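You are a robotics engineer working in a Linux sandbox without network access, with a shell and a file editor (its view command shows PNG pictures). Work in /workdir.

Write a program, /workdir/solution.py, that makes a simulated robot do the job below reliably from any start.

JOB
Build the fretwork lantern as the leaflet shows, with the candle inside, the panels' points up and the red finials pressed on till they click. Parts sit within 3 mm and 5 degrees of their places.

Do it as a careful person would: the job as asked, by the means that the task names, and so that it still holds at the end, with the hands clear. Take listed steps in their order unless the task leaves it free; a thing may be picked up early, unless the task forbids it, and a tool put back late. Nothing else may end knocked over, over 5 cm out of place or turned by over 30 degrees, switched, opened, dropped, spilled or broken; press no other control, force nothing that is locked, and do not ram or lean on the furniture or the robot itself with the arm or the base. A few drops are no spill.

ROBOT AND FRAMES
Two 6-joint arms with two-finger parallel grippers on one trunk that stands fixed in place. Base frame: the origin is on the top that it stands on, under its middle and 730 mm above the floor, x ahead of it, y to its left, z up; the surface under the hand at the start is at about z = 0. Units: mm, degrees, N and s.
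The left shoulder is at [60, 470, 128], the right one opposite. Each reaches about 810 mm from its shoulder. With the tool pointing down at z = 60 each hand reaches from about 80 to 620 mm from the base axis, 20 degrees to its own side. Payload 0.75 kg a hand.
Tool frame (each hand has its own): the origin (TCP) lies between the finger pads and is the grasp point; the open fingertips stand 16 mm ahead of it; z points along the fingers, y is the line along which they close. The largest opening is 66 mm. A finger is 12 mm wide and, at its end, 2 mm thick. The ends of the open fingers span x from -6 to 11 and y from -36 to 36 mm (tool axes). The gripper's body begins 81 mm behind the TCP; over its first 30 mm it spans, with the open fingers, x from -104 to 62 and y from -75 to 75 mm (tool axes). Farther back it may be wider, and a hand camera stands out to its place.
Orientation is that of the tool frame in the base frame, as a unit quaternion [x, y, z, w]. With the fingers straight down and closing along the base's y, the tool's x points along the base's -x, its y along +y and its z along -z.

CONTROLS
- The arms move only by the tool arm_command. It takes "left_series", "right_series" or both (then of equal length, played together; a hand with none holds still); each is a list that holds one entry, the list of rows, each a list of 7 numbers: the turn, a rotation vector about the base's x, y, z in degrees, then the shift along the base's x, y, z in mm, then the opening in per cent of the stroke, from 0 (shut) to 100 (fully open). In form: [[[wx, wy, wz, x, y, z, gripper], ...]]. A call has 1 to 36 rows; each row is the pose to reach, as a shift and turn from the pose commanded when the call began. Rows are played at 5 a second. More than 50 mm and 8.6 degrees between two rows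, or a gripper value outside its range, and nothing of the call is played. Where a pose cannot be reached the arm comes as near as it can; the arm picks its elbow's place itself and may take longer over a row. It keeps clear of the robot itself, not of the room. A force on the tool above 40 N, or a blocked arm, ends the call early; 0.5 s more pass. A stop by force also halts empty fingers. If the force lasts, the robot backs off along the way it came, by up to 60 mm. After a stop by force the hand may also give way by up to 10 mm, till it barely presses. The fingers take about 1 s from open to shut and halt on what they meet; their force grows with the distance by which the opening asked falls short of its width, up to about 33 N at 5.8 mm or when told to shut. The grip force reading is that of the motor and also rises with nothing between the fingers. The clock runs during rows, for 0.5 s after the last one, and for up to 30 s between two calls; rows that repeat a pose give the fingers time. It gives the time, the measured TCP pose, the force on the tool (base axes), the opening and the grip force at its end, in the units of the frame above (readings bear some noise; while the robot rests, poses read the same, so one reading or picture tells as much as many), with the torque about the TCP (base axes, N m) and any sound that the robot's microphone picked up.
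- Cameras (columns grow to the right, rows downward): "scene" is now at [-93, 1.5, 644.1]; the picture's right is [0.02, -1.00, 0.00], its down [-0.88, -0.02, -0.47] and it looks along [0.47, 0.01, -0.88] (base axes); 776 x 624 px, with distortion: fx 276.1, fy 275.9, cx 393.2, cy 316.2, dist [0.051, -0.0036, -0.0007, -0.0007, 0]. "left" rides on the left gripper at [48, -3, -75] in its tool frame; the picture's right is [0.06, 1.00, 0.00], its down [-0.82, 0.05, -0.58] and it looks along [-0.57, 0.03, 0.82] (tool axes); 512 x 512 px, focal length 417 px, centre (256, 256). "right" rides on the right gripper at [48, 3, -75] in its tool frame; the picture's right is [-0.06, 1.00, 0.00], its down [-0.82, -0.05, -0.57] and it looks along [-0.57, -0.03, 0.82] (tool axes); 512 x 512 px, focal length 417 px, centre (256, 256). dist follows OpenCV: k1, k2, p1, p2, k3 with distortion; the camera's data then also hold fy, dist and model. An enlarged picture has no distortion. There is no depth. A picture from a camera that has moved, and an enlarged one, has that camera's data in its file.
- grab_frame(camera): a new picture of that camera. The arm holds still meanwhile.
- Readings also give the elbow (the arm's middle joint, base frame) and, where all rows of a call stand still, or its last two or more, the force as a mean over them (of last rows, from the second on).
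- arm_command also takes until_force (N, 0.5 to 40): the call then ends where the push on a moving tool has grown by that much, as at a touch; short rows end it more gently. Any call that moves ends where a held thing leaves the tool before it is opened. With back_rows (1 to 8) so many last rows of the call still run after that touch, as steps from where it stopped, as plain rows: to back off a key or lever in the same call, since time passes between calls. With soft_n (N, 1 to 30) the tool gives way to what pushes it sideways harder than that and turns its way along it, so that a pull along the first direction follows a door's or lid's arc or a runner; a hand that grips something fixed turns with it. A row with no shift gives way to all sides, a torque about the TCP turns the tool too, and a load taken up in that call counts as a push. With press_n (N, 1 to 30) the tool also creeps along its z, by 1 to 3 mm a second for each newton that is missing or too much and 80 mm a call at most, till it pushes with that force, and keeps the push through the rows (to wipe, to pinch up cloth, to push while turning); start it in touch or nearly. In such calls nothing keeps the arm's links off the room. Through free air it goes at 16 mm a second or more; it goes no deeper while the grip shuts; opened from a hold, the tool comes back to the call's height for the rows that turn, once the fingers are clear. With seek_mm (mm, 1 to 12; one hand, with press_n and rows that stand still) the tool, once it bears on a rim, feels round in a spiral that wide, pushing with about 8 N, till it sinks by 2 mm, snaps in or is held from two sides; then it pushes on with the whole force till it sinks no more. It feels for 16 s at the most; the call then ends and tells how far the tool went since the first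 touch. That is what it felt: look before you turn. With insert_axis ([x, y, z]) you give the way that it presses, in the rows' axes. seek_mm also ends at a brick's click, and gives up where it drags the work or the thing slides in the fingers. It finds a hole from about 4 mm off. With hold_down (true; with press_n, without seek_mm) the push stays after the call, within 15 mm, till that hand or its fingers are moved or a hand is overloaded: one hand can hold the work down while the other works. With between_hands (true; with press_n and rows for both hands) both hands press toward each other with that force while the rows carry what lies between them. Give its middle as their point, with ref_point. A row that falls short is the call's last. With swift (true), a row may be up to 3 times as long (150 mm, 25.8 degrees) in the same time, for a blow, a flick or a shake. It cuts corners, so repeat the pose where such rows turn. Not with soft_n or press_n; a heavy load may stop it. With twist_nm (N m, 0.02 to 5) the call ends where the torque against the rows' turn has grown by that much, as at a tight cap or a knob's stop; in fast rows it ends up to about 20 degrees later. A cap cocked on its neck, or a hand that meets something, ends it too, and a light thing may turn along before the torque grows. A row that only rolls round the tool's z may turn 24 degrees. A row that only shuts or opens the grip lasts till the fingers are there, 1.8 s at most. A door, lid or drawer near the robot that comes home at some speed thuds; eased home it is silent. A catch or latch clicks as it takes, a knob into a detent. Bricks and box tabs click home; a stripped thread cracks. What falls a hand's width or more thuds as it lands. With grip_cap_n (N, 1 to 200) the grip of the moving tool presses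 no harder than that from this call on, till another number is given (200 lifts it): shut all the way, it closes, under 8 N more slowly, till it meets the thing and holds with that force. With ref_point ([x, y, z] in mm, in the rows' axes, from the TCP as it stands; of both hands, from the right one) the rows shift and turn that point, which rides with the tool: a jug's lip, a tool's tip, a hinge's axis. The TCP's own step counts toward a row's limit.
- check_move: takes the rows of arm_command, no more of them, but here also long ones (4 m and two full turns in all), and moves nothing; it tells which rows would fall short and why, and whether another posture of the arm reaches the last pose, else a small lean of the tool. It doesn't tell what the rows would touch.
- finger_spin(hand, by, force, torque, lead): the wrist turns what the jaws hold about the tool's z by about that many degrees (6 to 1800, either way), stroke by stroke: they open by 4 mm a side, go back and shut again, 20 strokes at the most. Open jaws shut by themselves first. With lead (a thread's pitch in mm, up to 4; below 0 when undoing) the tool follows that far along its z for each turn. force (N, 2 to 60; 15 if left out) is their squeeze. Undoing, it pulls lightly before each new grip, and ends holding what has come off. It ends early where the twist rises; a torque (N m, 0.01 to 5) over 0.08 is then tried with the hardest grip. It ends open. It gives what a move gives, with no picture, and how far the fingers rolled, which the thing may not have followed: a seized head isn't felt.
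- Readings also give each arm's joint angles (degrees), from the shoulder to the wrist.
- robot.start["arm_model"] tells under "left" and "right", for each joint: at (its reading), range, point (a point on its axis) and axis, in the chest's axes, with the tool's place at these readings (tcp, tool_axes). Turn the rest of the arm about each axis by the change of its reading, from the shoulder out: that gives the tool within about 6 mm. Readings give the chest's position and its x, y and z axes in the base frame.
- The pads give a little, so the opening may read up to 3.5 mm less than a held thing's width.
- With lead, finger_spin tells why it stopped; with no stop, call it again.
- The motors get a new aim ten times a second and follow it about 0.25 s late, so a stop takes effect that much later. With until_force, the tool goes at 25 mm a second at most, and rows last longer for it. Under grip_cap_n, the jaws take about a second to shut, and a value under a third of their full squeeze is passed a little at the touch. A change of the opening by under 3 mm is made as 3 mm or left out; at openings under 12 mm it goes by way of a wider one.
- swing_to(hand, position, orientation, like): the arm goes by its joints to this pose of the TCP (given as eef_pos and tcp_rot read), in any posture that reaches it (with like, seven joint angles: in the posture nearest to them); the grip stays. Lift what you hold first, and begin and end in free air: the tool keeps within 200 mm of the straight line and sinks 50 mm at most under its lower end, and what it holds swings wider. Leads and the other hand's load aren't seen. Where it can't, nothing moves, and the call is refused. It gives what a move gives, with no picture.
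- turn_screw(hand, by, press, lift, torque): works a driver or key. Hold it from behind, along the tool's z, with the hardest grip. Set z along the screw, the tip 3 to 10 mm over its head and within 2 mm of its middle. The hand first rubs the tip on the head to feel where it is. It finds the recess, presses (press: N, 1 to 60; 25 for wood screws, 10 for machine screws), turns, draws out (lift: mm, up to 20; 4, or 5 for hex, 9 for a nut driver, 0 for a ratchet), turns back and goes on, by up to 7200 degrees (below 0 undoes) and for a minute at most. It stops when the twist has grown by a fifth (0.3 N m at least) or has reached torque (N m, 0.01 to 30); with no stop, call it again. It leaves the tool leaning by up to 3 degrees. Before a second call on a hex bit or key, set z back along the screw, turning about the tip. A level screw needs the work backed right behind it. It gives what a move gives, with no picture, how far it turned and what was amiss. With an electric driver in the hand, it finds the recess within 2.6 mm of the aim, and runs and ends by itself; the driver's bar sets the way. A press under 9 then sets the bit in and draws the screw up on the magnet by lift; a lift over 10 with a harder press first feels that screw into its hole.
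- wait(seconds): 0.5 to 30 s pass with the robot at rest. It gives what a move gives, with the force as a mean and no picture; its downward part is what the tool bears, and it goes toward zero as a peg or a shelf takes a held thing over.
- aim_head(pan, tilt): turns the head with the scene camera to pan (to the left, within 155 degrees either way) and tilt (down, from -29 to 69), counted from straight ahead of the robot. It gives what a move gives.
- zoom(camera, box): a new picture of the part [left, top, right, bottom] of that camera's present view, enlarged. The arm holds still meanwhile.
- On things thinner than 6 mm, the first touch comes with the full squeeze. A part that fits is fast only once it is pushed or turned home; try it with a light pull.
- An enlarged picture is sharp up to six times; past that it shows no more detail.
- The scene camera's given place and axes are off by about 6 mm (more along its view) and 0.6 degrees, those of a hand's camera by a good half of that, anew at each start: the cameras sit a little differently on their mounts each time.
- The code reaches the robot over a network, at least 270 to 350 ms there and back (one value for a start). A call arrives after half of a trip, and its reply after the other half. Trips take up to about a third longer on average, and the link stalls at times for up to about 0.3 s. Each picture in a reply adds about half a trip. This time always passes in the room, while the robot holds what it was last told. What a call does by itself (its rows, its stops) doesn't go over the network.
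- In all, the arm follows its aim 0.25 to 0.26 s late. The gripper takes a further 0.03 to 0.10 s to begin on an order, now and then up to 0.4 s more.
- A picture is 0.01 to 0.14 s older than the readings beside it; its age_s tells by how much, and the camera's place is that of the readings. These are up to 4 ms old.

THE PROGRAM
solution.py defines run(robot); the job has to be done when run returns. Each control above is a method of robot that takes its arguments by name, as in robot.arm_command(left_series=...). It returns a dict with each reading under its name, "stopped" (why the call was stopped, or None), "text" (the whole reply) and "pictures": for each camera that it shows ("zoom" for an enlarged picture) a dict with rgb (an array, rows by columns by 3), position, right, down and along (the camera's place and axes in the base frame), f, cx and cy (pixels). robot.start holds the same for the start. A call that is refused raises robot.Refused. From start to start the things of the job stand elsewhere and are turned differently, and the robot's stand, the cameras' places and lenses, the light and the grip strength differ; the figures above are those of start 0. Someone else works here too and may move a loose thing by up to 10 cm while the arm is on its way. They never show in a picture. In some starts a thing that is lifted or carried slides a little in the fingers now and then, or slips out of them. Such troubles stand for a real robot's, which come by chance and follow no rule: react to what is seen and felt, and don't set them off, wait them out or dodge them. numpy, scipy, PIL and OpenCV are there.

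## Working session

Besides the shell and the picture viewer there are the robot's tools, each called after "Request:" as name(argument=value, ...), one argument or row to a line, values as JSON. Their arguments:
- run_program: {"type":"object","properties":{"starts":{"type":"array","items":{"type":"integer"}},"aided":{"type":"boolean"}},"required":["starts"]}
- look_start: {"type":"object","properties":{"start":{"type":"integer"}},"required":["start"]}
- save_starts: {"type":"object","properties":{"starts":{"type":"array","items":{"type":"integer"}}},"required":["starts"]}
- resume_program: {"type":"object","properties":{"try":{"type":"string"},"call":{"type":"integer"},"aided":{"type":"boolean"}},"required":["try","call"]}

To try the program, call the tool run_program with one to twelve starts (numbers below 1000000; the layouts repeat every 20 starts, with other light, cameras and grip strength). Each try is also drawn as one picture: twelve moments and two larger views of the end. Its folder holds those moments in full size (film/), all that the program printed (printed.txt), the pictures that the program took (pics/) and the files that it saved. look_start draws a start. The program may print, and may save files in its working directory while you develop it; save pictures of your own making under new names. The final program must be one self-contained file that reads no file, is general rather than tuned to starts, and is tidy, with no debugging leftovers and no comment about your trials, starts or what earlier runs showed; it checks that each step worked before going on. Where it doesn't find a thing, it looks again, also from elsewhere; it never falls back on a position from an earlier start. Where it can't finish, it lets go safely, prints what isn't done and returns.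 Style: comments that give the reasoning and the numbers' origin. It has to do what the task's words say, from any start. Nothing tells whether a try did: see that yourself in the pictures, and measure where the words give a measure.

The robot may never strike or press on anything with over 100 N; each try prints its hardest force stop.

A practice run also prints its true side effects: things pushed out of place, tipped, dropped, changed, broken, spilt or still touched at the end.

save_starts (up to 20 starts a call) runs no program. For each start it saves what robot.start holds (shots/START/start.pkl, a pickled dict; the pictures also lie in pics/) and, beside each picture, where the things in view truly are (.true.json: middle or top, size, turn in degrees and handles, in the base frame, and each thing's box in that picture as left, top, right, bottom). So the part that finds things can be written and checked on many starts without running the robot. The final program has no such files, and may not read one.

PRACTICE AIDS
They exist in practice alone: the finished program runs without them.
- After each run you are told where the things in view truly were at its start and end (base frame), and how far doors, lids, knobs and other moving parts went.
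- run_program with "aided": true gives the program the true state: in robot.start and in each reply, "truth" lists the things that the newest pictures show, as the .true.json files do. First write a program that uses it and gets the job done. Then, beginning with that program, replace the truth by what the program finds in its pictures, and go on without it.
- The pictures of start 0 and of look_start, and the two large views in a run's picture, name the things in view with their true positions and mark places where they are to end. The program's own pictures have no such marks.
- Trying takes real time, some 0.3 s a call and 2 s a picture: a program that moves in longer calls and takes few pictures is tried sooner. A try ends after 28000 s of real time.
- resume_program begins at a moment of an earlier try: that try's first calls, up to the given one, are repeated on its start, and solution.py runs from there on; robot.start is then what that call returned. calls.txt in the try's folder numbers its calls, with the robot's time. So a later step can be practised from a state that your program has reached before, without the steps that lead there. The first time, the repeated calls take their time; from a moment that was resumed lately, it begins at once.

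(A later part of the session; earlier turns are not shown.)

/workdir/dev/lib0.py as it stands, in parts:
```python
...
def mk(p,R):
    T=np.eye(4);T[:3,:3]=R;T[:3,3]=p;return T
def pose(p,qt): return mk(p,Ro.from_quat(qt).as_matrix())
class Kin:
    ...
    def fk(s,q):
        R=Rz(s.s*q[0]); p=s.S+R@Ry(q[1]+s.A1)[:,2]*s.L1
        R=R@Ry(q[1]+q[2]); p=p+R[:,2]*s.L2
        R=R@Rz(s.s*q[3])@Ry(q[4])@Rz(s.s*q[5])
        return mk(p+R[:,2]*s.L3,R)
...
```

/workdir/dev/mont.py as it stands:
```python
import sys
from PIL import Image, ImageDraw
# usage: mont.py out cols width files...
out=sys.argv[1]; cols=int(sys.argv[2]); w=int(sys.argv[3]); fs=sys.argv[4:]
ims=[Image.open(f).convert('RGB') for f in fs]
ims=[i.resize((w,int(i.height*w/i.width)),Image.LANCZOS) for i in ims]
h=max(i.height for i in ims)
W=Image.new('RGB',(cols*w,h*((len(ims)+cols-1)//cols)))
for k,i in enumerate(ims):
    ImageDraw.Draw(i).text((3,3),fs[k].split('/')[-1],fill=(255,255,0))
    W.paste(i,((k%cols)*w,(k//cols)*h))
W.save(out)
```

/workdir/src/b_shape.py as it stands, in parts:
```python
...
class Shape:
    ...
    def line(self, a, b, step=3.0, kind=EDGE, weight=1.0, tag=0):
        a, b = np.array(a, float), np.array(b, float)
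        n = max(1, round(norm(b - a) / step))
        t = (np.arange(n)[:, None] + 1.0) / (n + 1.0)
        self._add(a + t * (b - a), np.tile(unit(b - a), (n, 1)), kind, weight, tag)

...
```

View /workdir/start0/pics/000_scene.png

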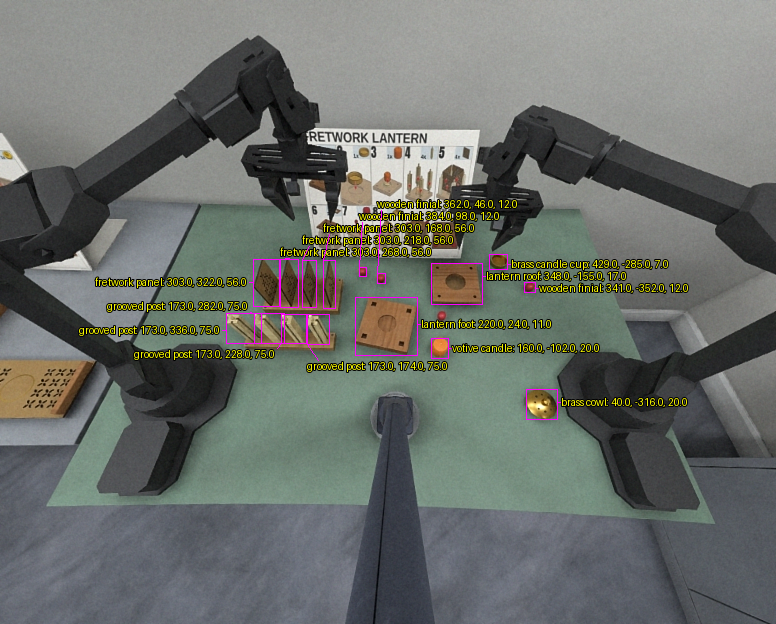

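```bash
cd /workdir; ls runs/004_start0/pics runs/005_start0/pics runs/002_start0/pics runs/003_start0/pics; ls shots/0 shots/0/pics; python3 -c "
import json
d=json.load(open('shots/0/pics/000_scene.true.json'))
print(type(d))
for t in (d if isinstance(d,list) else d.get('things',d)): print(t)
"
```

```text
runs/002_start0/pics:
000_left.json
000_left.png
000_right.json
000_right.png
000_scene.json
000_scene.png
002_zoom.json
002_zoom.png
003_zoom.json
003_zoom.png
004_zoom.json
004_zoom.png
005_zoom.json
005_zoom.png
006_zoom.json
006_zoom.png
007_zoom.json
007_zoom.png
008_zoom.json
008_zoom.png
010_zoom.json
010_zoom.png
011_zoom.json
011_zoom.png

runs/003_start0/pics:
000_left.json
000_left.png
000_right.json
000_right.png
000_scene.json
000_scene.png

runs/004_start0/pics:
000_left.json
000_left.png
000_right.json
000_right.png
000_scene.json
000_scene.png
005_right.json
005_right.png
006_left.json
006_left.png
012_left.json
012_left.png
013_right.json
013_right.png
018_left.json
018_left.png
019_right.json
019_right.png
021_left.json
021_left.png
023_right.json
023_right.png
025_left.json
025_left.png
026_right.json
026_right.png
027_zoom.json
027_zoom.png
029_zoom.json
029_zoom.png

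runs/005_start0/pics:
000_left.json
000_left.png
000_right.json
000_right.png
000_scene.json
000_scene.png
011_zoom.json
011_zoom.png
012_zoom.json
012_zoom.png
013_zoom.json
013_zoom.png
021_left.json
021_left.png
029_left.json
029_left.png
033_zoom.json
033_zoom.png
034_zoom.json
034_zoom.png
042_right.json
042_right.png
046_right.json
046_right.png
050_right.json
050_right.png
054_zoom.json
054_zoom.png
057_zoom.json
057_zoom.png
071_right.json
071_right.png
075_right.json
075_right.png
079_right.json
079_right.png
083_zoom.json
083_zoom.png
086_zoom.json
086_zoom.png
098_right.json
098_right.png
103_right.json
103_right.png
107_right.json
107_right.png
110_zoom.json
110_zoom.png
113_zoom.json
113_zoom.png
125_right.json
125_right.png
131_right.json
131_right.png
134_right.json
134_right.png
138_zoom.json
138_zoom.png
140_zoom.json
140_zoom.png
shots/0:
pics
start.pkl

shots/0/pics:
000_left.json
000_left.png
000_left.true.json
000_right.json
000_right.png
000_right.true.json
000_scene.json
000_scene.png
000_scene.true.json
<class 'dict'>
{'name': 'lantern foot', 'centre': [220.0, 24.0, 11.0], 'size': [128.0, 128.0, 22.0], 'yaw': 168.0, 'tilt': 0, 'foot_top_z': [0.0, 22.0], 'box': [355, 297, 417, 355]}
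{'name': 'grooved post', 'centre': [173.0, 336.0, 75.0], 'size': [20.0, 20.0, 142.0], 'yaw': 0.0, 'tilt': 0, 'foot_top_z': [4.0, 146.0], 'box': [226, 313, 261, 343]}
{'name': 'fretwork panel', 'centre': [303.0, 322.0, 56.0], 'size': [81.0, 4.0, 104.0], 'yaw': 0.0, 'tilt': 2, 'foot_top_z': [4.0, 108.0], 'box': [253, 259, 279, 306]}
{'name': 'grooved post', 'centre': [173.0, 282.0, 75.0], 'size': [20.0, 20.0, 142.0], 'yaw': 90.0, 'tilt': 0, 'foot_top_z': [4.0, 146.0], 'box': [254, 313, 284, 343]}
{'name': 'fretwork panel', 'centre': [303.0, 268.0, 56.0], 'size': [81.0, 4.0, 104.0], 'yaw': 0.0, 'tilt': 2, 'foot_top_z': [4.0, 108.0], 'box': [280, 259, 298, 307]}
{'name': 'grooved post', 'centre': [173.0, 228.0, 75.0], 'size': [20.0, 20.0, 142.0], 'yaw': -90.0, 'tilt': 0, 'foot_top_z': [4.0, 146.0], 'box': [281, 314, 306, 343]}
{'name': 'fretwork panel', 'centre': [303.0, 218.0, 56.0], 'size': [81.0, 4.0, 104.0], 'yaw': 0.0, 'tilt': 2, 'foot_top_z': [4.0, 108.0], 'box': [302, 260, 316, 307]}
{'name': 'grooved post', 'centre': [173.0, 174.0, 75.0], 'size': [20.0, 20.0, 142.0], 'yaw': 0.0, 'tilt': 0, 'foot_top_z': [4.0, 146.0], 'box': [307, 314, 329, 344]}
{'name': 'fretwork panel', 'centre': [303.0, 168.0, 56.0], 'size': [81.0, 4.0, 104.0], 'yaw': 0.0, 'tilt': 2, 'foot_top_z': [4.0, 108.0], 'box': [323, 260, 335, 308]}
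{'name': 'brass candle cup', 'centre': [429.0, -285.0, 7.0], 'size': [46.0, 46.0, 14.0], 'yaw': 40.0, 'tilt': 0, 'foot_top_z': [0.0, 14.0], 'box': [489, 254, 507, 269]}
{'name': 'votive candle', 'centre': [160.0, -102.0, 20.0], 'size': [38.0, 38.0, 40.0], 'yaw': -34.0, 'tilt': 0, 'foot_top_z': [0.0, 40.0], 'box': [431, 338, 448, 358]}
{'name': 'lantern roof', 'centre': [348.0, -155.0, 17.0], 'size': [124.0, 124.0, 10.0], 'yaw': -90.0, 'tilt': 0, 'foot_top_z': [12.0, 22.0], 'box': [431, 263, 482, 304]}
{'name': 'brass cowl', 'centre': [40.0, -316.0, 20.0], 'size': [62.0, 62.0, 39.0], 'yaw': -137.0, 'tilt': 0, 'foot_top_z': [0.0, 39.0], 'box': [526, 389, 557, 419]}
{'name': 'wooden finial', 'centre': [341.0, -352.0, 12.0], 'size': [22.0, 22.0, 24.0], 'yaw': -132.0, 'tilt': 0, 'foot_top_z': [0.0, 24.0], 'box': [524, 282, 535, 292]}
{'name': 'wooden finial', 'centre': [384.0, 98.0, 12.0], 'size': [22.0, 22.0, 24.0], 'yaw': -40.0, 'tilt': 0, 'foot_top_z': [0.0, 24.0], 'box': [359, 267, 366, 276]}
{'name': 'wooden finial', 'centre': [362.0, 46.0, 12.0], 'size': [22.0, 22.0, 24.0], 'yaw': -123.0, 'tilt': 0, 'foot_top_z': [0.0, 24.0], 'box': [377, 273, 385, 283]}
```

```bash
cd /workdir; python3 dev/mont.py /tmp/m1.png 3 600 runs/002_start0/pics/00[2-8]_zoom.png runs/002_start0/pics/01[01]_zoom.png; python3 dev/mont.py /tmp/m2.png 5 380 runs/005_start0/pics/0[1-9]*.png runs/005_start0/pics/1*.png
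```

```text
(no output)
```

View /tmp/m1.png

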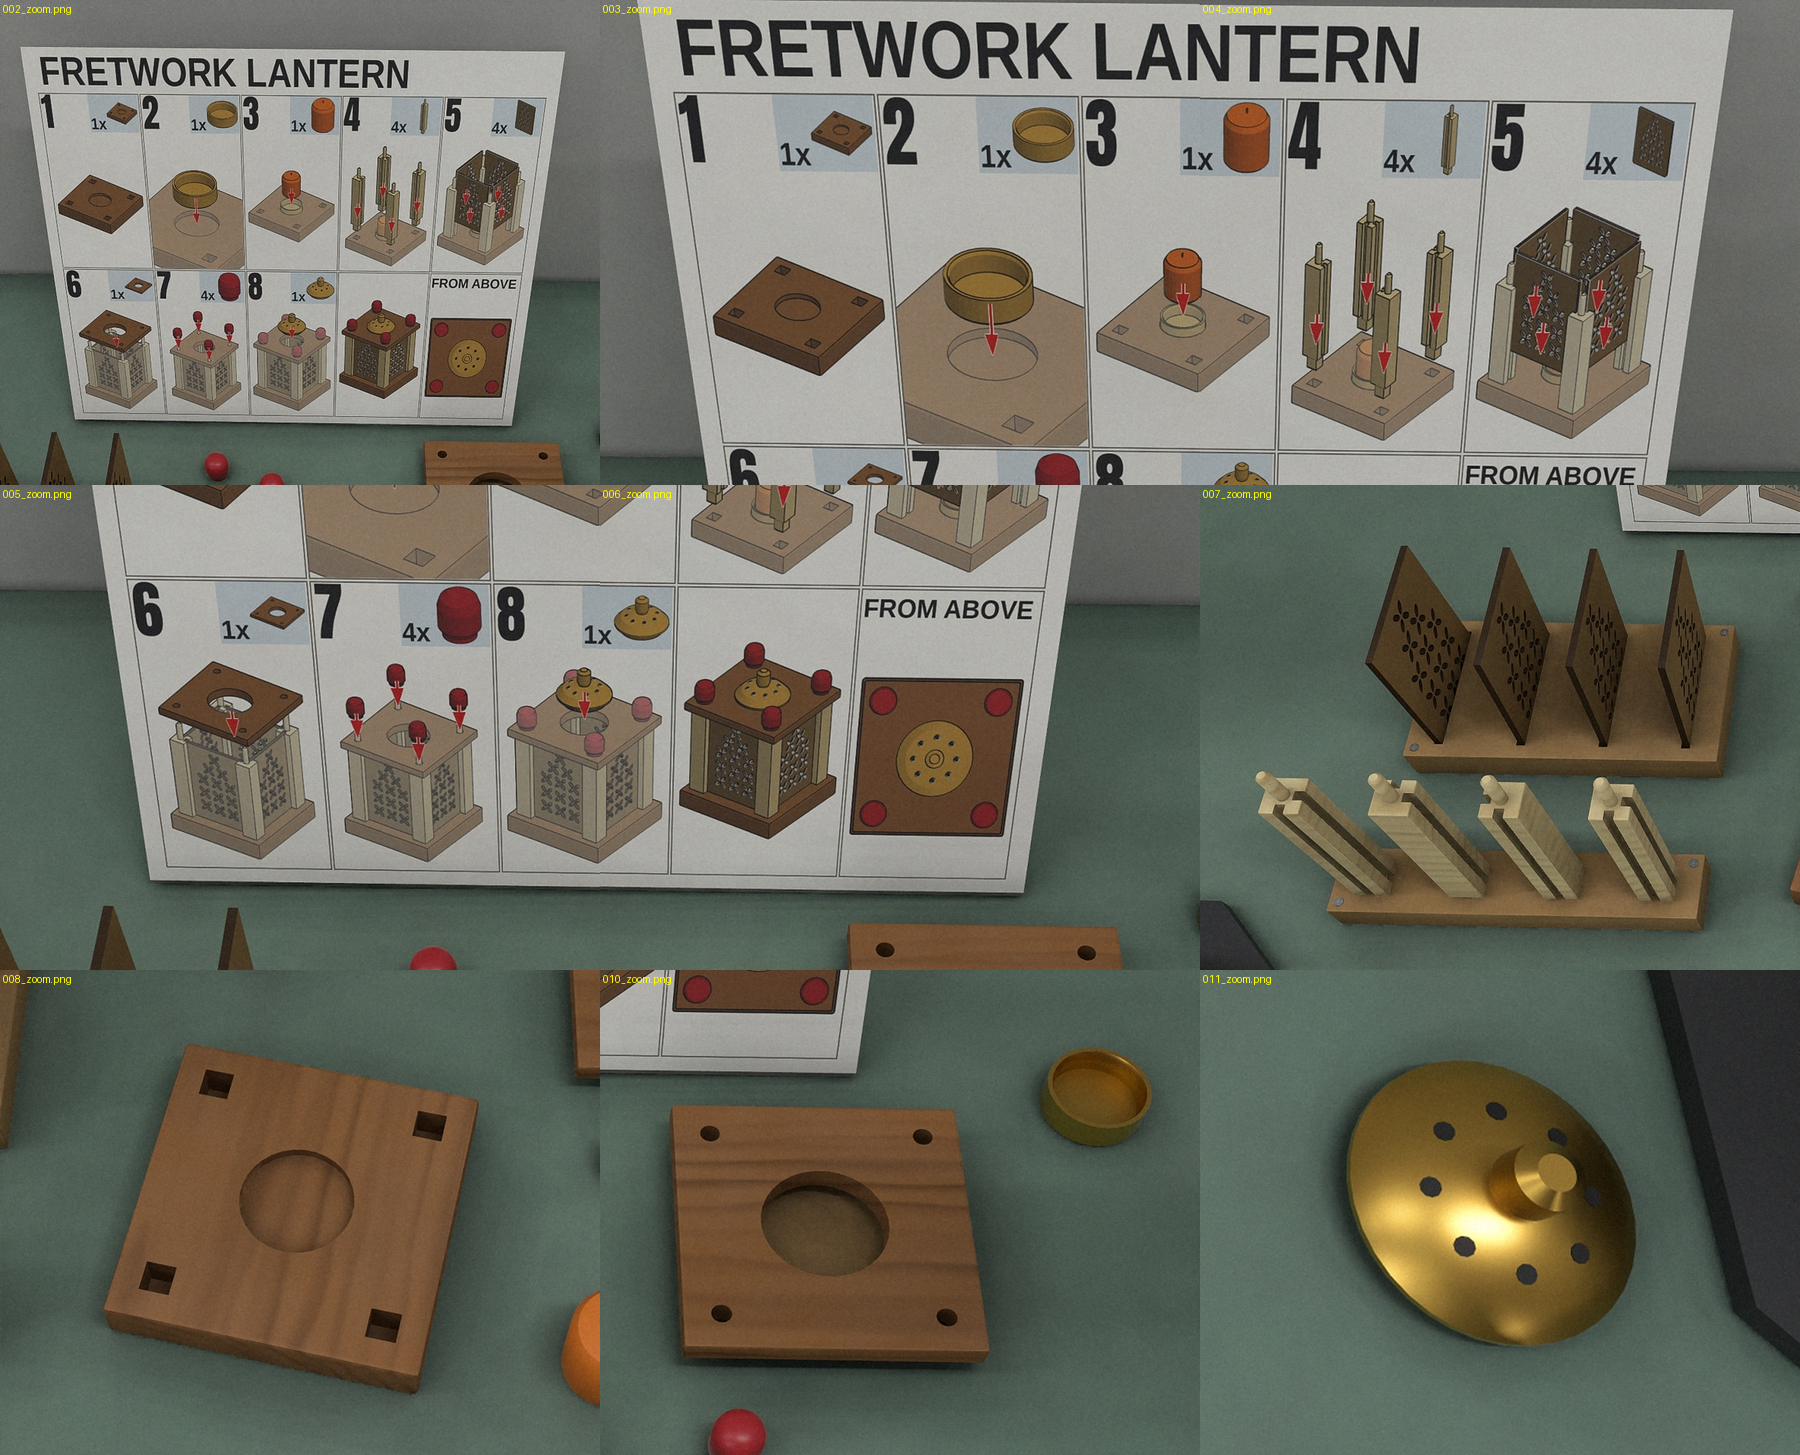

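View /tmp/m2.png

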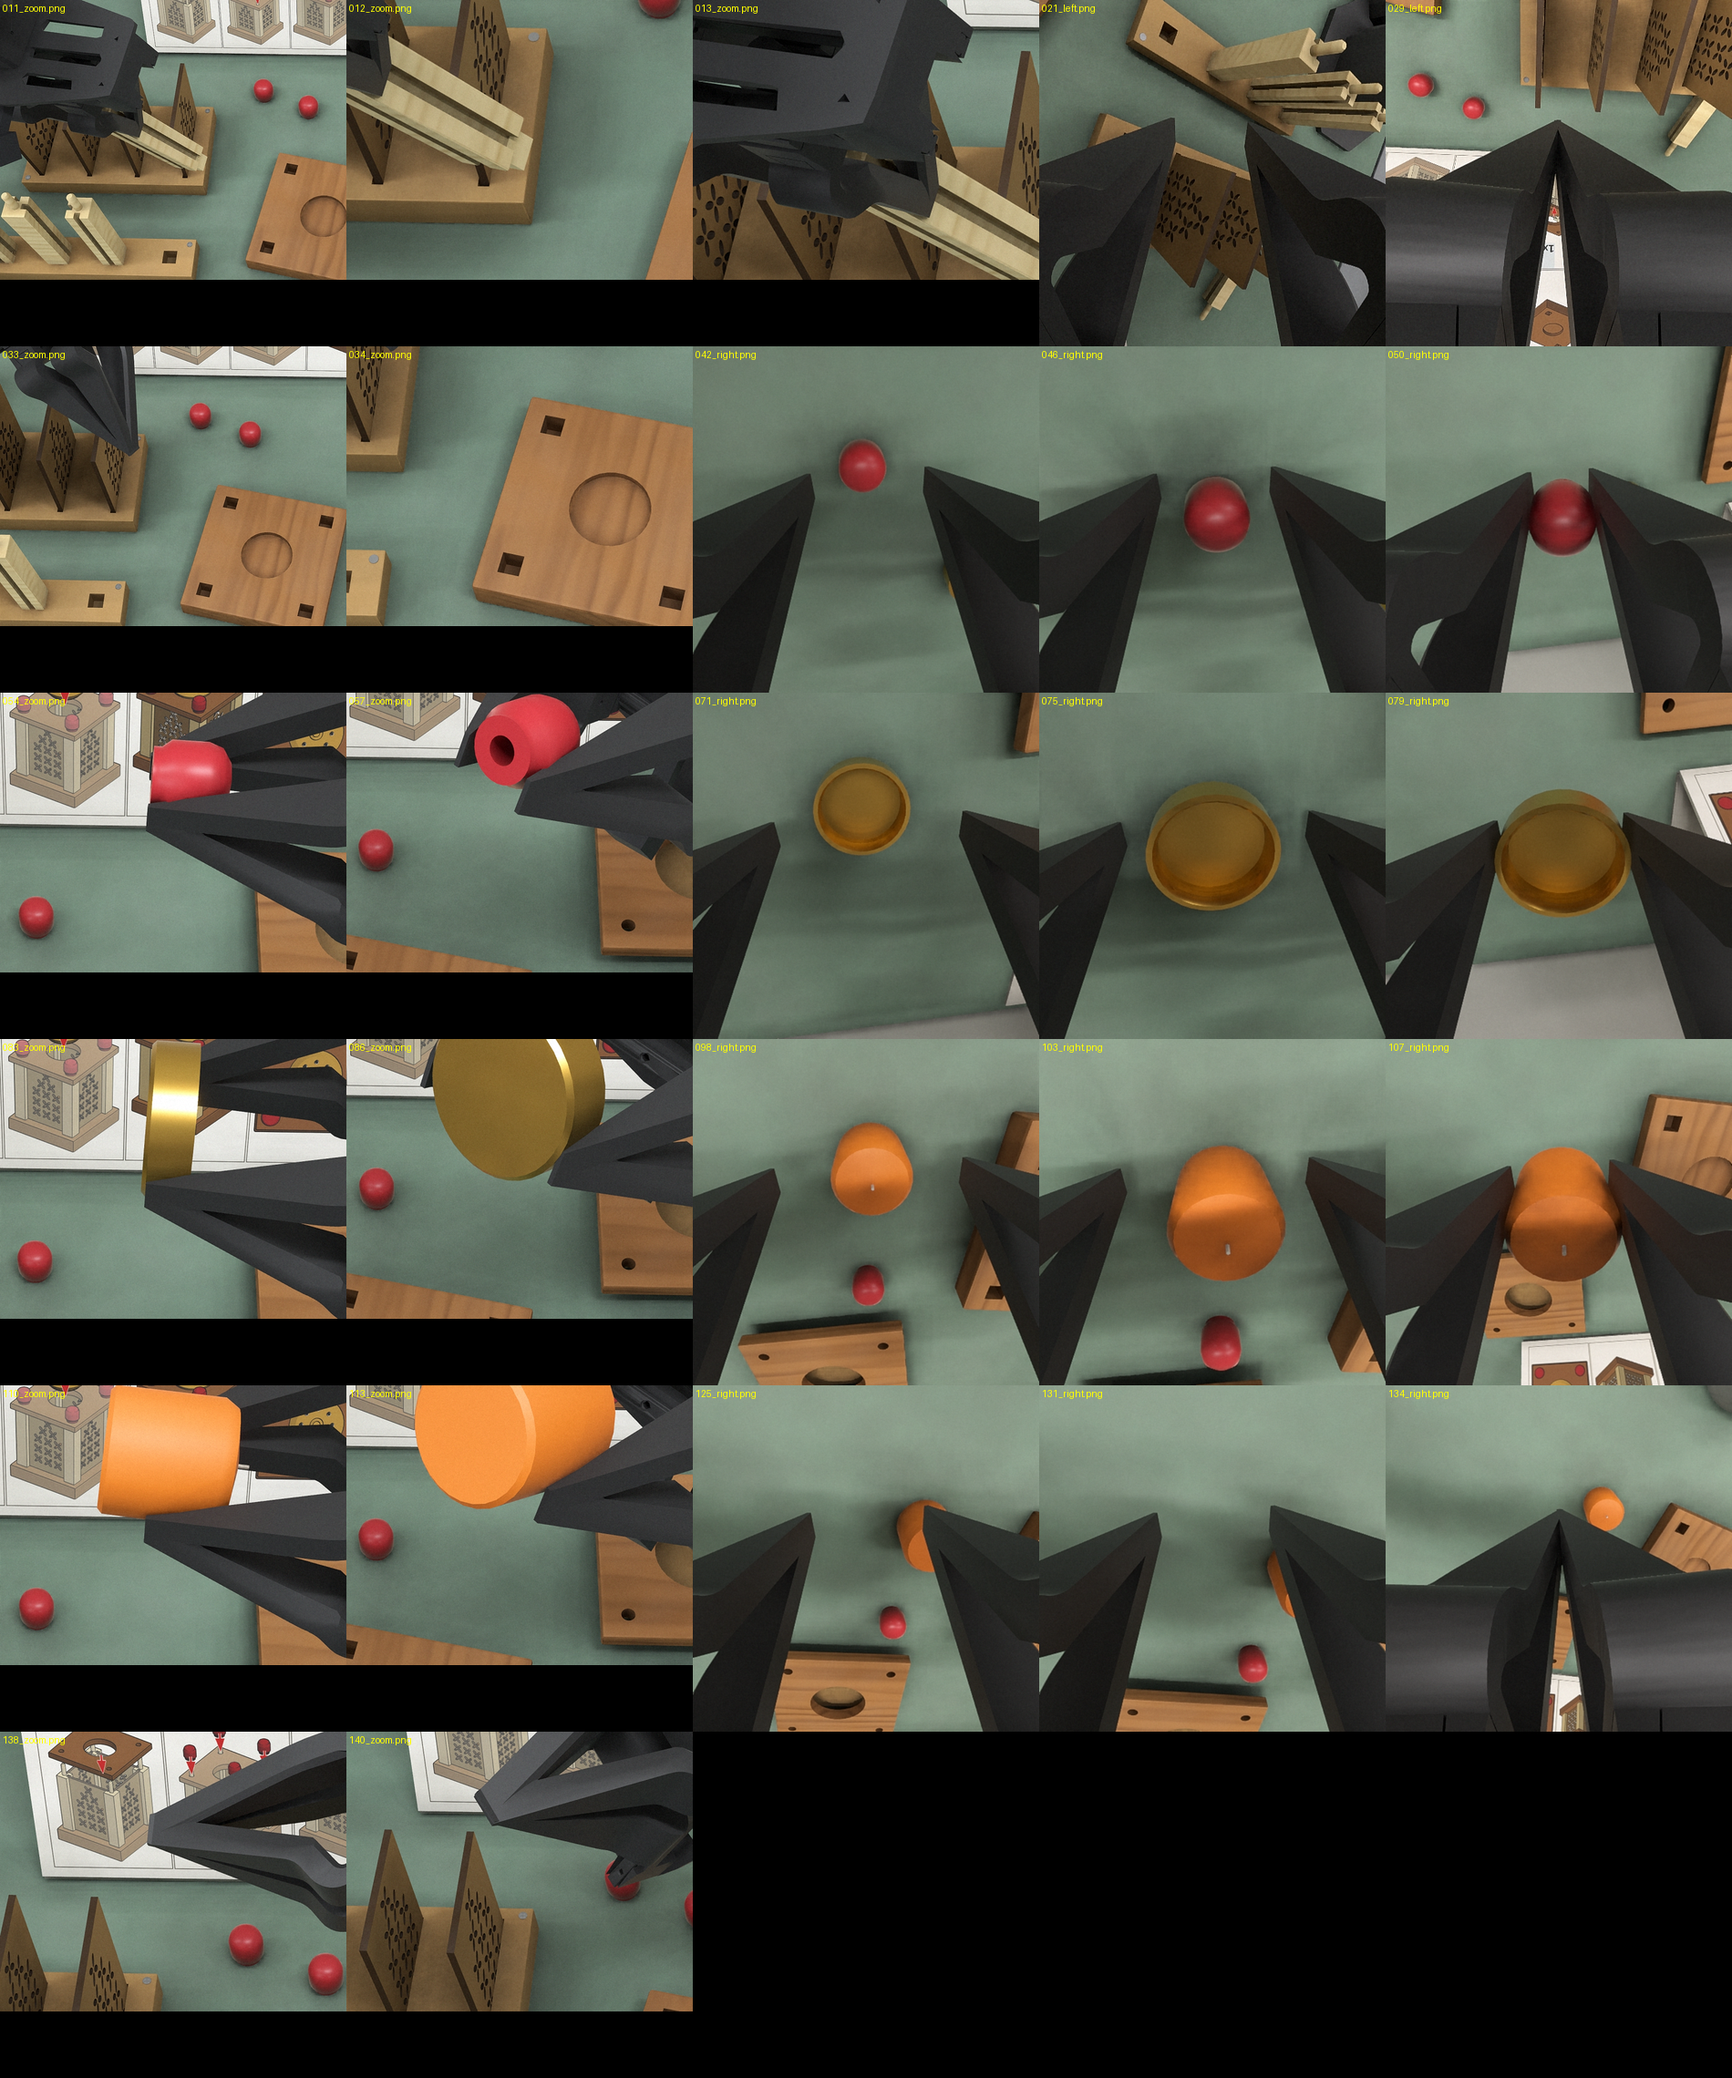

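```bash
cd /workdir; python3 - <<'E'
import sys; sys.path.insert(0,'dev')
from lib0 import *
for s in range(0,20,3):
    st=pickle.load(open(f'shots/{s}/start.pkl','rb'))
    for n in ('left','right'):
        K=Kin(n); T=pose(st[n+'_eef_pos'],st[n+'_tcp_rot']); q=np.array(st[n+'_joint angles'])[J]
        p=st['pictures'][n]; C=mk(p['position'],np.c_[p['right'],p['down'],p['along']]); M=np.linalg.inv(T)@C
        print(s,n,K.fk(q)[:3,3]-T[:3,3],M[:3,3],Ro.from_matrix(M[:3,:3]).as_rotvec(degrees=True),round(p['f'],1),st[n+'_opening'])
print({k:v for k,v in st.items() if k not in('pictures','text','arm_model')})
print(st['arm_model']['left'])
print({k:v for k,v in st['pictures']['left'].items() if k!='rgb'})
print({k:v for k,v in st['pictures']['scene'].items() if k!='rgb'})
E
python3 - <<'E'
import pickle
l=pickle.load(open('/workdir/runs/005_start0/log.pkl','rb'))
c=[x for x in l if x[0]=='cmd']
print(c[5][3]['text']); print(c[5][3])
E
```

```text
0 left [ 0.04  0.2  -0.3 ] [ 47.73  -3.25 -74.31] [-28.09 -26.58  83.6 ] 416.9 66.1
0 right [ 0.25 -0.1   0.21] [ 47.43   2.27 -74.97] [-26.92 -28.47  90.23] 416.9 66.1
3 left [-0.01  0.18  0.05] [ 47.48  -2.14 -74.18] [-27.87 -26.38  83.66] 416.9 66.0
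3 right [-0.01 -0.16 -0.07] [ 47.77   3.33 -74.58] [-26.71 -28.41  90.3 ] 416.9 66.0
6 left [-0.37 -0.07  0.02] [ 48.58  -3.4  -74.58] [-28.09 -26.47  83.6 ] 416.9 66.0
6 right [-0.46  0.06 -0.22] [ 48.42   2.64 -74.49] [-26.91 -28.56  90.27] 416.9 66.0
9 left [-0.33  0.11 -0.15] [ 47.19  -1.85 -74.39] [-28.18 -26.51  83.53] 416.9 65.9
9 right [-0.08 -0.22 -0.32] [ 47.36   3.57 -74.62] [-26.95 -28.65  90.21] 416.9 65.9
12 left [-0.02 -0.24 -0.18] [ 48.37  -3.74 -74.21] [-28.2  -26.37  83.57] 416.9 66.0
12 right [-0.32  0.02 -0.05] [ 48.14   2.38 -74.88] [-26.94 -28.35  90.29] 416.9 66.0
15 left [-0.29  0.12  0.09] [ 48.63  -2.4  -74.05] [-28.02 -26.37  83.66] 416.9 65.9
15 right [-0.19 -0.14  0.32] [ 48.67   3.34 -74.51] [-26.83 -28.48  90.18] 416.9 65.9
18 left [-0.13  0.04  0.21] [ 48.33  -3.8  -74.2 ] [-28.18 -26.43  83.58] 416.9 66.0
18 right [-0.36  0.48  0.15] [ 48.53   2.54 -74.48] [-26.93 -28.56  90.16] 416.9 66.0
{'stopped': None, 'clock': 0.0, 'left_eef_pos': [321.9, 146.7, 249.5], 'left_tcp_rot': [0.002, 1.0, 0.008, -0.007], 'left_wrist_force': [-0.3, -0.4, 0.0], 'left_torque': [0.0, 0.03, -0.01], 'left_opening': 66.0, 'left_grasp_force': 0.0, 'left_joint angles': [51.0, 12.5, 0.0, 69.6, 0.0, 99.1, 50.7], 'left_elbow': [137.1, 374.2, 407.8], 'right_eef_pos': [370.1, -192.1, 213.9], 'right_tcp_rot': [-0.003, 1.0, -0.007, -0.009], 'right_wrist_force': [-0.1, -0.2, 0.4], 'right_torque': [0.03, 0.01, -0.02], 'right_opening': 66.0, 'right_grasp_force': 0.1, 'right_joint angles': [41.9, 12.1, 0.0, 77.0, 0.1, 92.2, 41.5], 'right_elbow': [149.9, -388.9, 408.9], 'chest position': [0.1, 0.1, 128.0], 'chest axes': [[1.0, 0.0, 0.0], [0.0, 1.0, 0.0], [0.0, 0.0, 1.0]], 'head pan, tilt': [-1.3, 68.8]}
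{'at': [50.98, 12.49, 0.0, 69.64, 0.04, 99.11, 50.69], 'range': [[-175.0, 175.0], [-104.0, 70.0], [0.0, 0.0], [2.0, 178.0], [-175.0, 175.0], [-105.0, 126.0], [-175.0, 175.0]], 'point': [[60.0, 470.0, -48.0], [60.0, 470.0, 0.0], [60.0, 470.0, 0.0], [137.4, 374.4, 280.1], [262.2, 220.5, 307.5], [324.5, 143.5, 321.2], [323.1, 145.3, 216.4]], 'axis': [[0.0, 0.0, -1.0], [0.777, 0.6295, 0.0], [0.0, 0.0, 0.0], [0.777, 0.6295, 0.0], [-0.6236, 0.7696, -0.137], [0.777, 0.6295, -0.0006], [0.014, -0.0164, 0.9998]], 'slides': [False, False, False, False, False, False, False], 'tcp': [321.8, 146.8, 121.5], 'tool_axes': [[-0.9999, 0.0044, 0.0133], [0.0046, 0.9999, 0.0163], [-0.0133, 0.0164, -0.9998]]}
{'position': array([274.6, 141.9, 324.3]), 'right': array([-0.06,  1.  ,  0.02]), 'down': array([0.82, 0.04, 0.57]), 'along': array([ 0.56,  0.05, -0.82]), 'f': 416.9, 'cx': 256.0, 'cy': 256.0, 'age_s': 0.021}
{'position': array([-102. ,   -1.3,  636.7]), 'right': array([-0.02, -1.  ,  0.  ]), 'down': array([-0.93,  0.02, -0.36]), 'along': array([ 0.36, -0.01, -0.93]), 'f': 381.0, 'cx': 393.2, 'cy': 316.2, 'fy': 380.8, 'dist': array([ 0.05, -0.  , -0.  , -0.  ,  0.  ]), 'model': 'radial', 'age_s': 0.035}
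clock: 10.8
left_eef_pos: [172.2, 171.6, 113.5]
left_tcp_rot: [-0.002, 1.0, -0.001, 0.0]
left_wrist_force: [0.3, -0.8, 3.0]
left_mean force: [0.26, -0.72, 2.41]
left_torque: [-0.02, -0.05, 0.0]
left_opening: 19.4
left_grasp_force: 32.8
left_joint angles: [69.3, -3.2, 0.0, 116.3, 0.1, 66.9, 69.4]
left_elbow: [74.9, 430.0, 430.9]
right_eef_pos: [251.3, -298.6, 253.4]
right_tcp_rot: [0.0, 1.0, 0.002, -0.001]
right_wrist_force: [1.6, 0.7, 0.8]
right_mean force: [0.99, 1.04, 1.05]
right_torque: [-0.01, 0.01, -0.03]
right_opening: 66.1
right_grasp_force: 0.0
right_joint angles: [41.6, -19.3, 0.0, 105.0, 0.4, 94.2, 41.6]
right_elbow: [27.9, -498.0, 430.9]
left joints allow a turn about the tool's z of: [240.0, -100.0]
chest position: [0.1, 0.2, 128.1]
chest axes: [[1.0, 0.0, 0.0], [0.0, 1.0, 0.0], [0.0, 0.0, 1.0]]
head pan, tilt: [1.3, 62.1]
{'stopped': None, 'text': "clock: 10.8\nleft_eef_pos: [172.2, 171.6, 113.5]\nleft_tcp_rot: [-0.002, 1.0, -0.001, 0.0]\nleft_wrist_force: [0.3, -0.8, 3.0]\nleft_mean force: [0.26, -0.72, 2.41]\nleft_torque: [-0.02, -0.05, 0.0]\nleft_opening: 19.4\nleft_grasp_force: 32.8\nleft_joint angles: [69.3, -3.2, 0.0, 116.3, 0.1, 66.9, 69.4]\nleft_elbow: [74.9, 430.0, 430.9]\nright_eef_pos: [251.3, -298.6, 253.4]\nright_tcp_rot: [0.0, 1.0, 0.002, -0.001]\nright_wrist_force: [1.6, 0.7, 0.8]\nright_mean force: [0.99, 1.04, 1.05]\nright_torque: [-0.01, 0.01, -0.03]\nright_opening: 66.1\nright_grasp_force: 0.0\nright_joint angles: [41.6, -19.3, 0.0, 105.0, 0.4, 94.2, 41.6]\nright_elbow: [27.9, -498.0, 430.9]\nleft joints allow a turn about the tool's z of: [240.0, -100.0]\nchest position: [0.1, 0.2, 128.1]\nchest axes: [[1.0, 0.0, 0.0], [0.0, 1.0, 0.0], [0.0, 0.0, 1.0]]\nhead pan, tilt: [1.3, 62.1]", 'clock': 10.8, 'left_eef_pos': [172.2, 171.6, 113.5], 'left_tcp_rot':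 [-0.002, 1.0, -0.001, 0.0], 'left_wrist_force': [0.3, -0.8, 3.0], 'left_mean force': [0.26, -0.72, 2.41], 'left_torque': [-0.02, -0.05, 0.0], 'left_opening': 19.4, 'left_grasp_force': 32.8, 'left_joint angles': [69.3, -3.2, 0.0, 116.3, 0.1, 66.9, 69.4], 'left_elbow': [74.9, 430.0, 430.9], 'right_eef_pos': [251.3, -298.6, 253.4], 'right_tcp_rot': [0.0, 1.0, 0.002, -0.001], 'right_wrist_force': [1.6, 0.7, 0.8], 'right_mean force': [0.99, 1.04, 1.05], 'right_torque': [-0.01, 0.01, -0.03], 'right_opening': 66.1, 'right_grasp_force': 0.0, 'right_joint angles': [41.6, -19.3, 0.0, 105.0, 0.4, 94.2, 41.6], 'right_elbow': [27.9, -498.0, 430.9], "left joints allow a turn about the tool's z of": [240.0, -100.0], 'chest position': [0.1, 0.2, 128.1], 'chest axes': [[1.0, 0.0, 0.0], [0.0, 1.0, 0.0], [0.0, 0.0, 1.0]], 'head pan, tilt': [1.3, 62.1], 'truth': [{'name': 'lantern foot', 'centre': [220.0, 24.0, 11.0], 'size': [128.0, 128.0, 22.0], 'yaw': 168.0, 'tilt': 0, 'foot_top_z': [0.0, 22.0]}, {'name': 'grooved post', 'centre': [173.0, 336.0, 75.0], 'size': [20.0, 20.0, 142.0], 'yaw': 0.0, 'tilt': 0, 'foot_top_z': [4.0, 146.0]}, {'name': 'fretwork panel', 'centre': [303.0, 322.0, 56.0], 'size': [81.0, 4.0, 104.0], 'yaw': 0.0, 'tilt': 2, 'foot_top_z': [4.0, 108.0]}, {'name': 'grooved post', 'centre': [173.0, 282.0, 75.0], 'size': [20.0, 20.0, 142.0], 'yaw': 90.0, 'tilt': 0, 'foot_top_z': [4.0, 146.0]}, {'name': 'fretwork panel', 'centre': [303.0, 268.0, 56.0], 'size': [81.0, 4.0, 104.0], 'yaw': 0.0, 'tilt': 2, 'foot_top_z': [4.0, 108.0]}, {'name': 'grooved post', 'centre': [173.0, 228.0, 75.0], 'size': [20.0, 20.0, 142.0], 'yaw': -90.0, 'tilt': 0, 'foot_top_z': [4.0, 146.0]}, {'name': 'fretwork panel', 'centre': [303.0, 218.0, 56.0], 'size': [81.0, 4.0, 104.0], 'yaw': 0.0, 'tilt': 2,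 'foot_top_z': [4.0, 108.0]}, {'name': 'grooved post', 'centre': [173.0, 174.0, 75.0], 'size': [20.0, 20.0, 142.0], 'yaw': 0.0, 'tilt': 0, 'foot_top_z': [4.0, 146.0]}, {'name': 'fretwork panel', 'centre': [303.0, 168.0, 56.0], 'size': [81.0, 4.0, 104.0], 'yaw': 0.0, 'tilt': 2, 'foot_top_z': [4.0, 108.0]}, {'name': 'brass candle cup', 'centre': [429.0, -285.0, 7.0], 'size': [46.0, 46.0, 14.0], 'yaw': 40.0, 'tilt': 0, 'foot_top_z': [0.0, 14.0]}, {'name': 'votive candle', 'centre': [160.0, -102.0, 20.0], 'size': [38.0, 38.0, 40.0], 'yaw': -34.0, 'tilt': 0, 'foot_top_z': [0.0, 40.0]}, {'name': 'lantern roof', 'centre': [348.0, -155.0, 17.0], 'size': [124.0, 124.0, 10.0], 'yaw': -90.0, 'tilt': 0, 'foot_top_z': [12.0, 22.0]}, {'name': 'brass cowl', 'centre': [40.0, -316.0, 20.0], 'size': [62.0, 62.0, 39.0], 'yaw': -137.0, 'tilt': 0, 'foot_top_z': [0.0, 39.0]}, {'name': 'wooden finial', 'centre': [341.0, -352.0, 12.0], 'size': [22.0, 22.0, 24.0], 'yaw': -132.0, 'tilt': 0, 'foot_top_z': [0.0, 24.0]}, {'name': 'wooden finial', 'centre': [384.0, 98.0, 12.0], 'size': [22.0, 22.0, 24.0], 'yaw': -40.0, 'tilt': 0, 'foot_top_z': [0.0, 24.0]}, {'name': 'wooden finial', 'centre': [362.0, 46.0, 12.0], 'size': [22.0, 22.0, 24.0], 'yaw': -123.0, 'tilt': 0, 'foot_top_z': [0.0, 24.0]}]}
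```

```bash
cd /workdir; python3 - <<'E'
import cv2,numpy as np
a=[cv2.imread(f'runs/005_start0/pics/{n}_right.png') for n in ('042','050','134')]
out=[]
for im in a:
    im=(255*(im/255.)**0.55).astype(np.uint8)
    im=cv2.resize(im,None,fx=1.3,fy=1.3,interpolation=cv2.INTER_CUBIC)
    for k in range(0,512,50):
        cv2.line(im,(int(k*1.3),0),(int(k*1.3),8),(0,255,255)); cv2.putText(im,str(k),(int(k*1.3),20),0,.35,(0,0,255))
        cv2.line(im,(0,int(k*1.3)),(8,int(k*1.3)),(0,255,255)); cv2.putText(im,str(k),(10,int(k*1.3)+4),0,.35,(0,0,255))
    out.append(im)
cv2.imwrite('/tmp/m.png',np.hstack(out))
E
```

```text
(no output)
```

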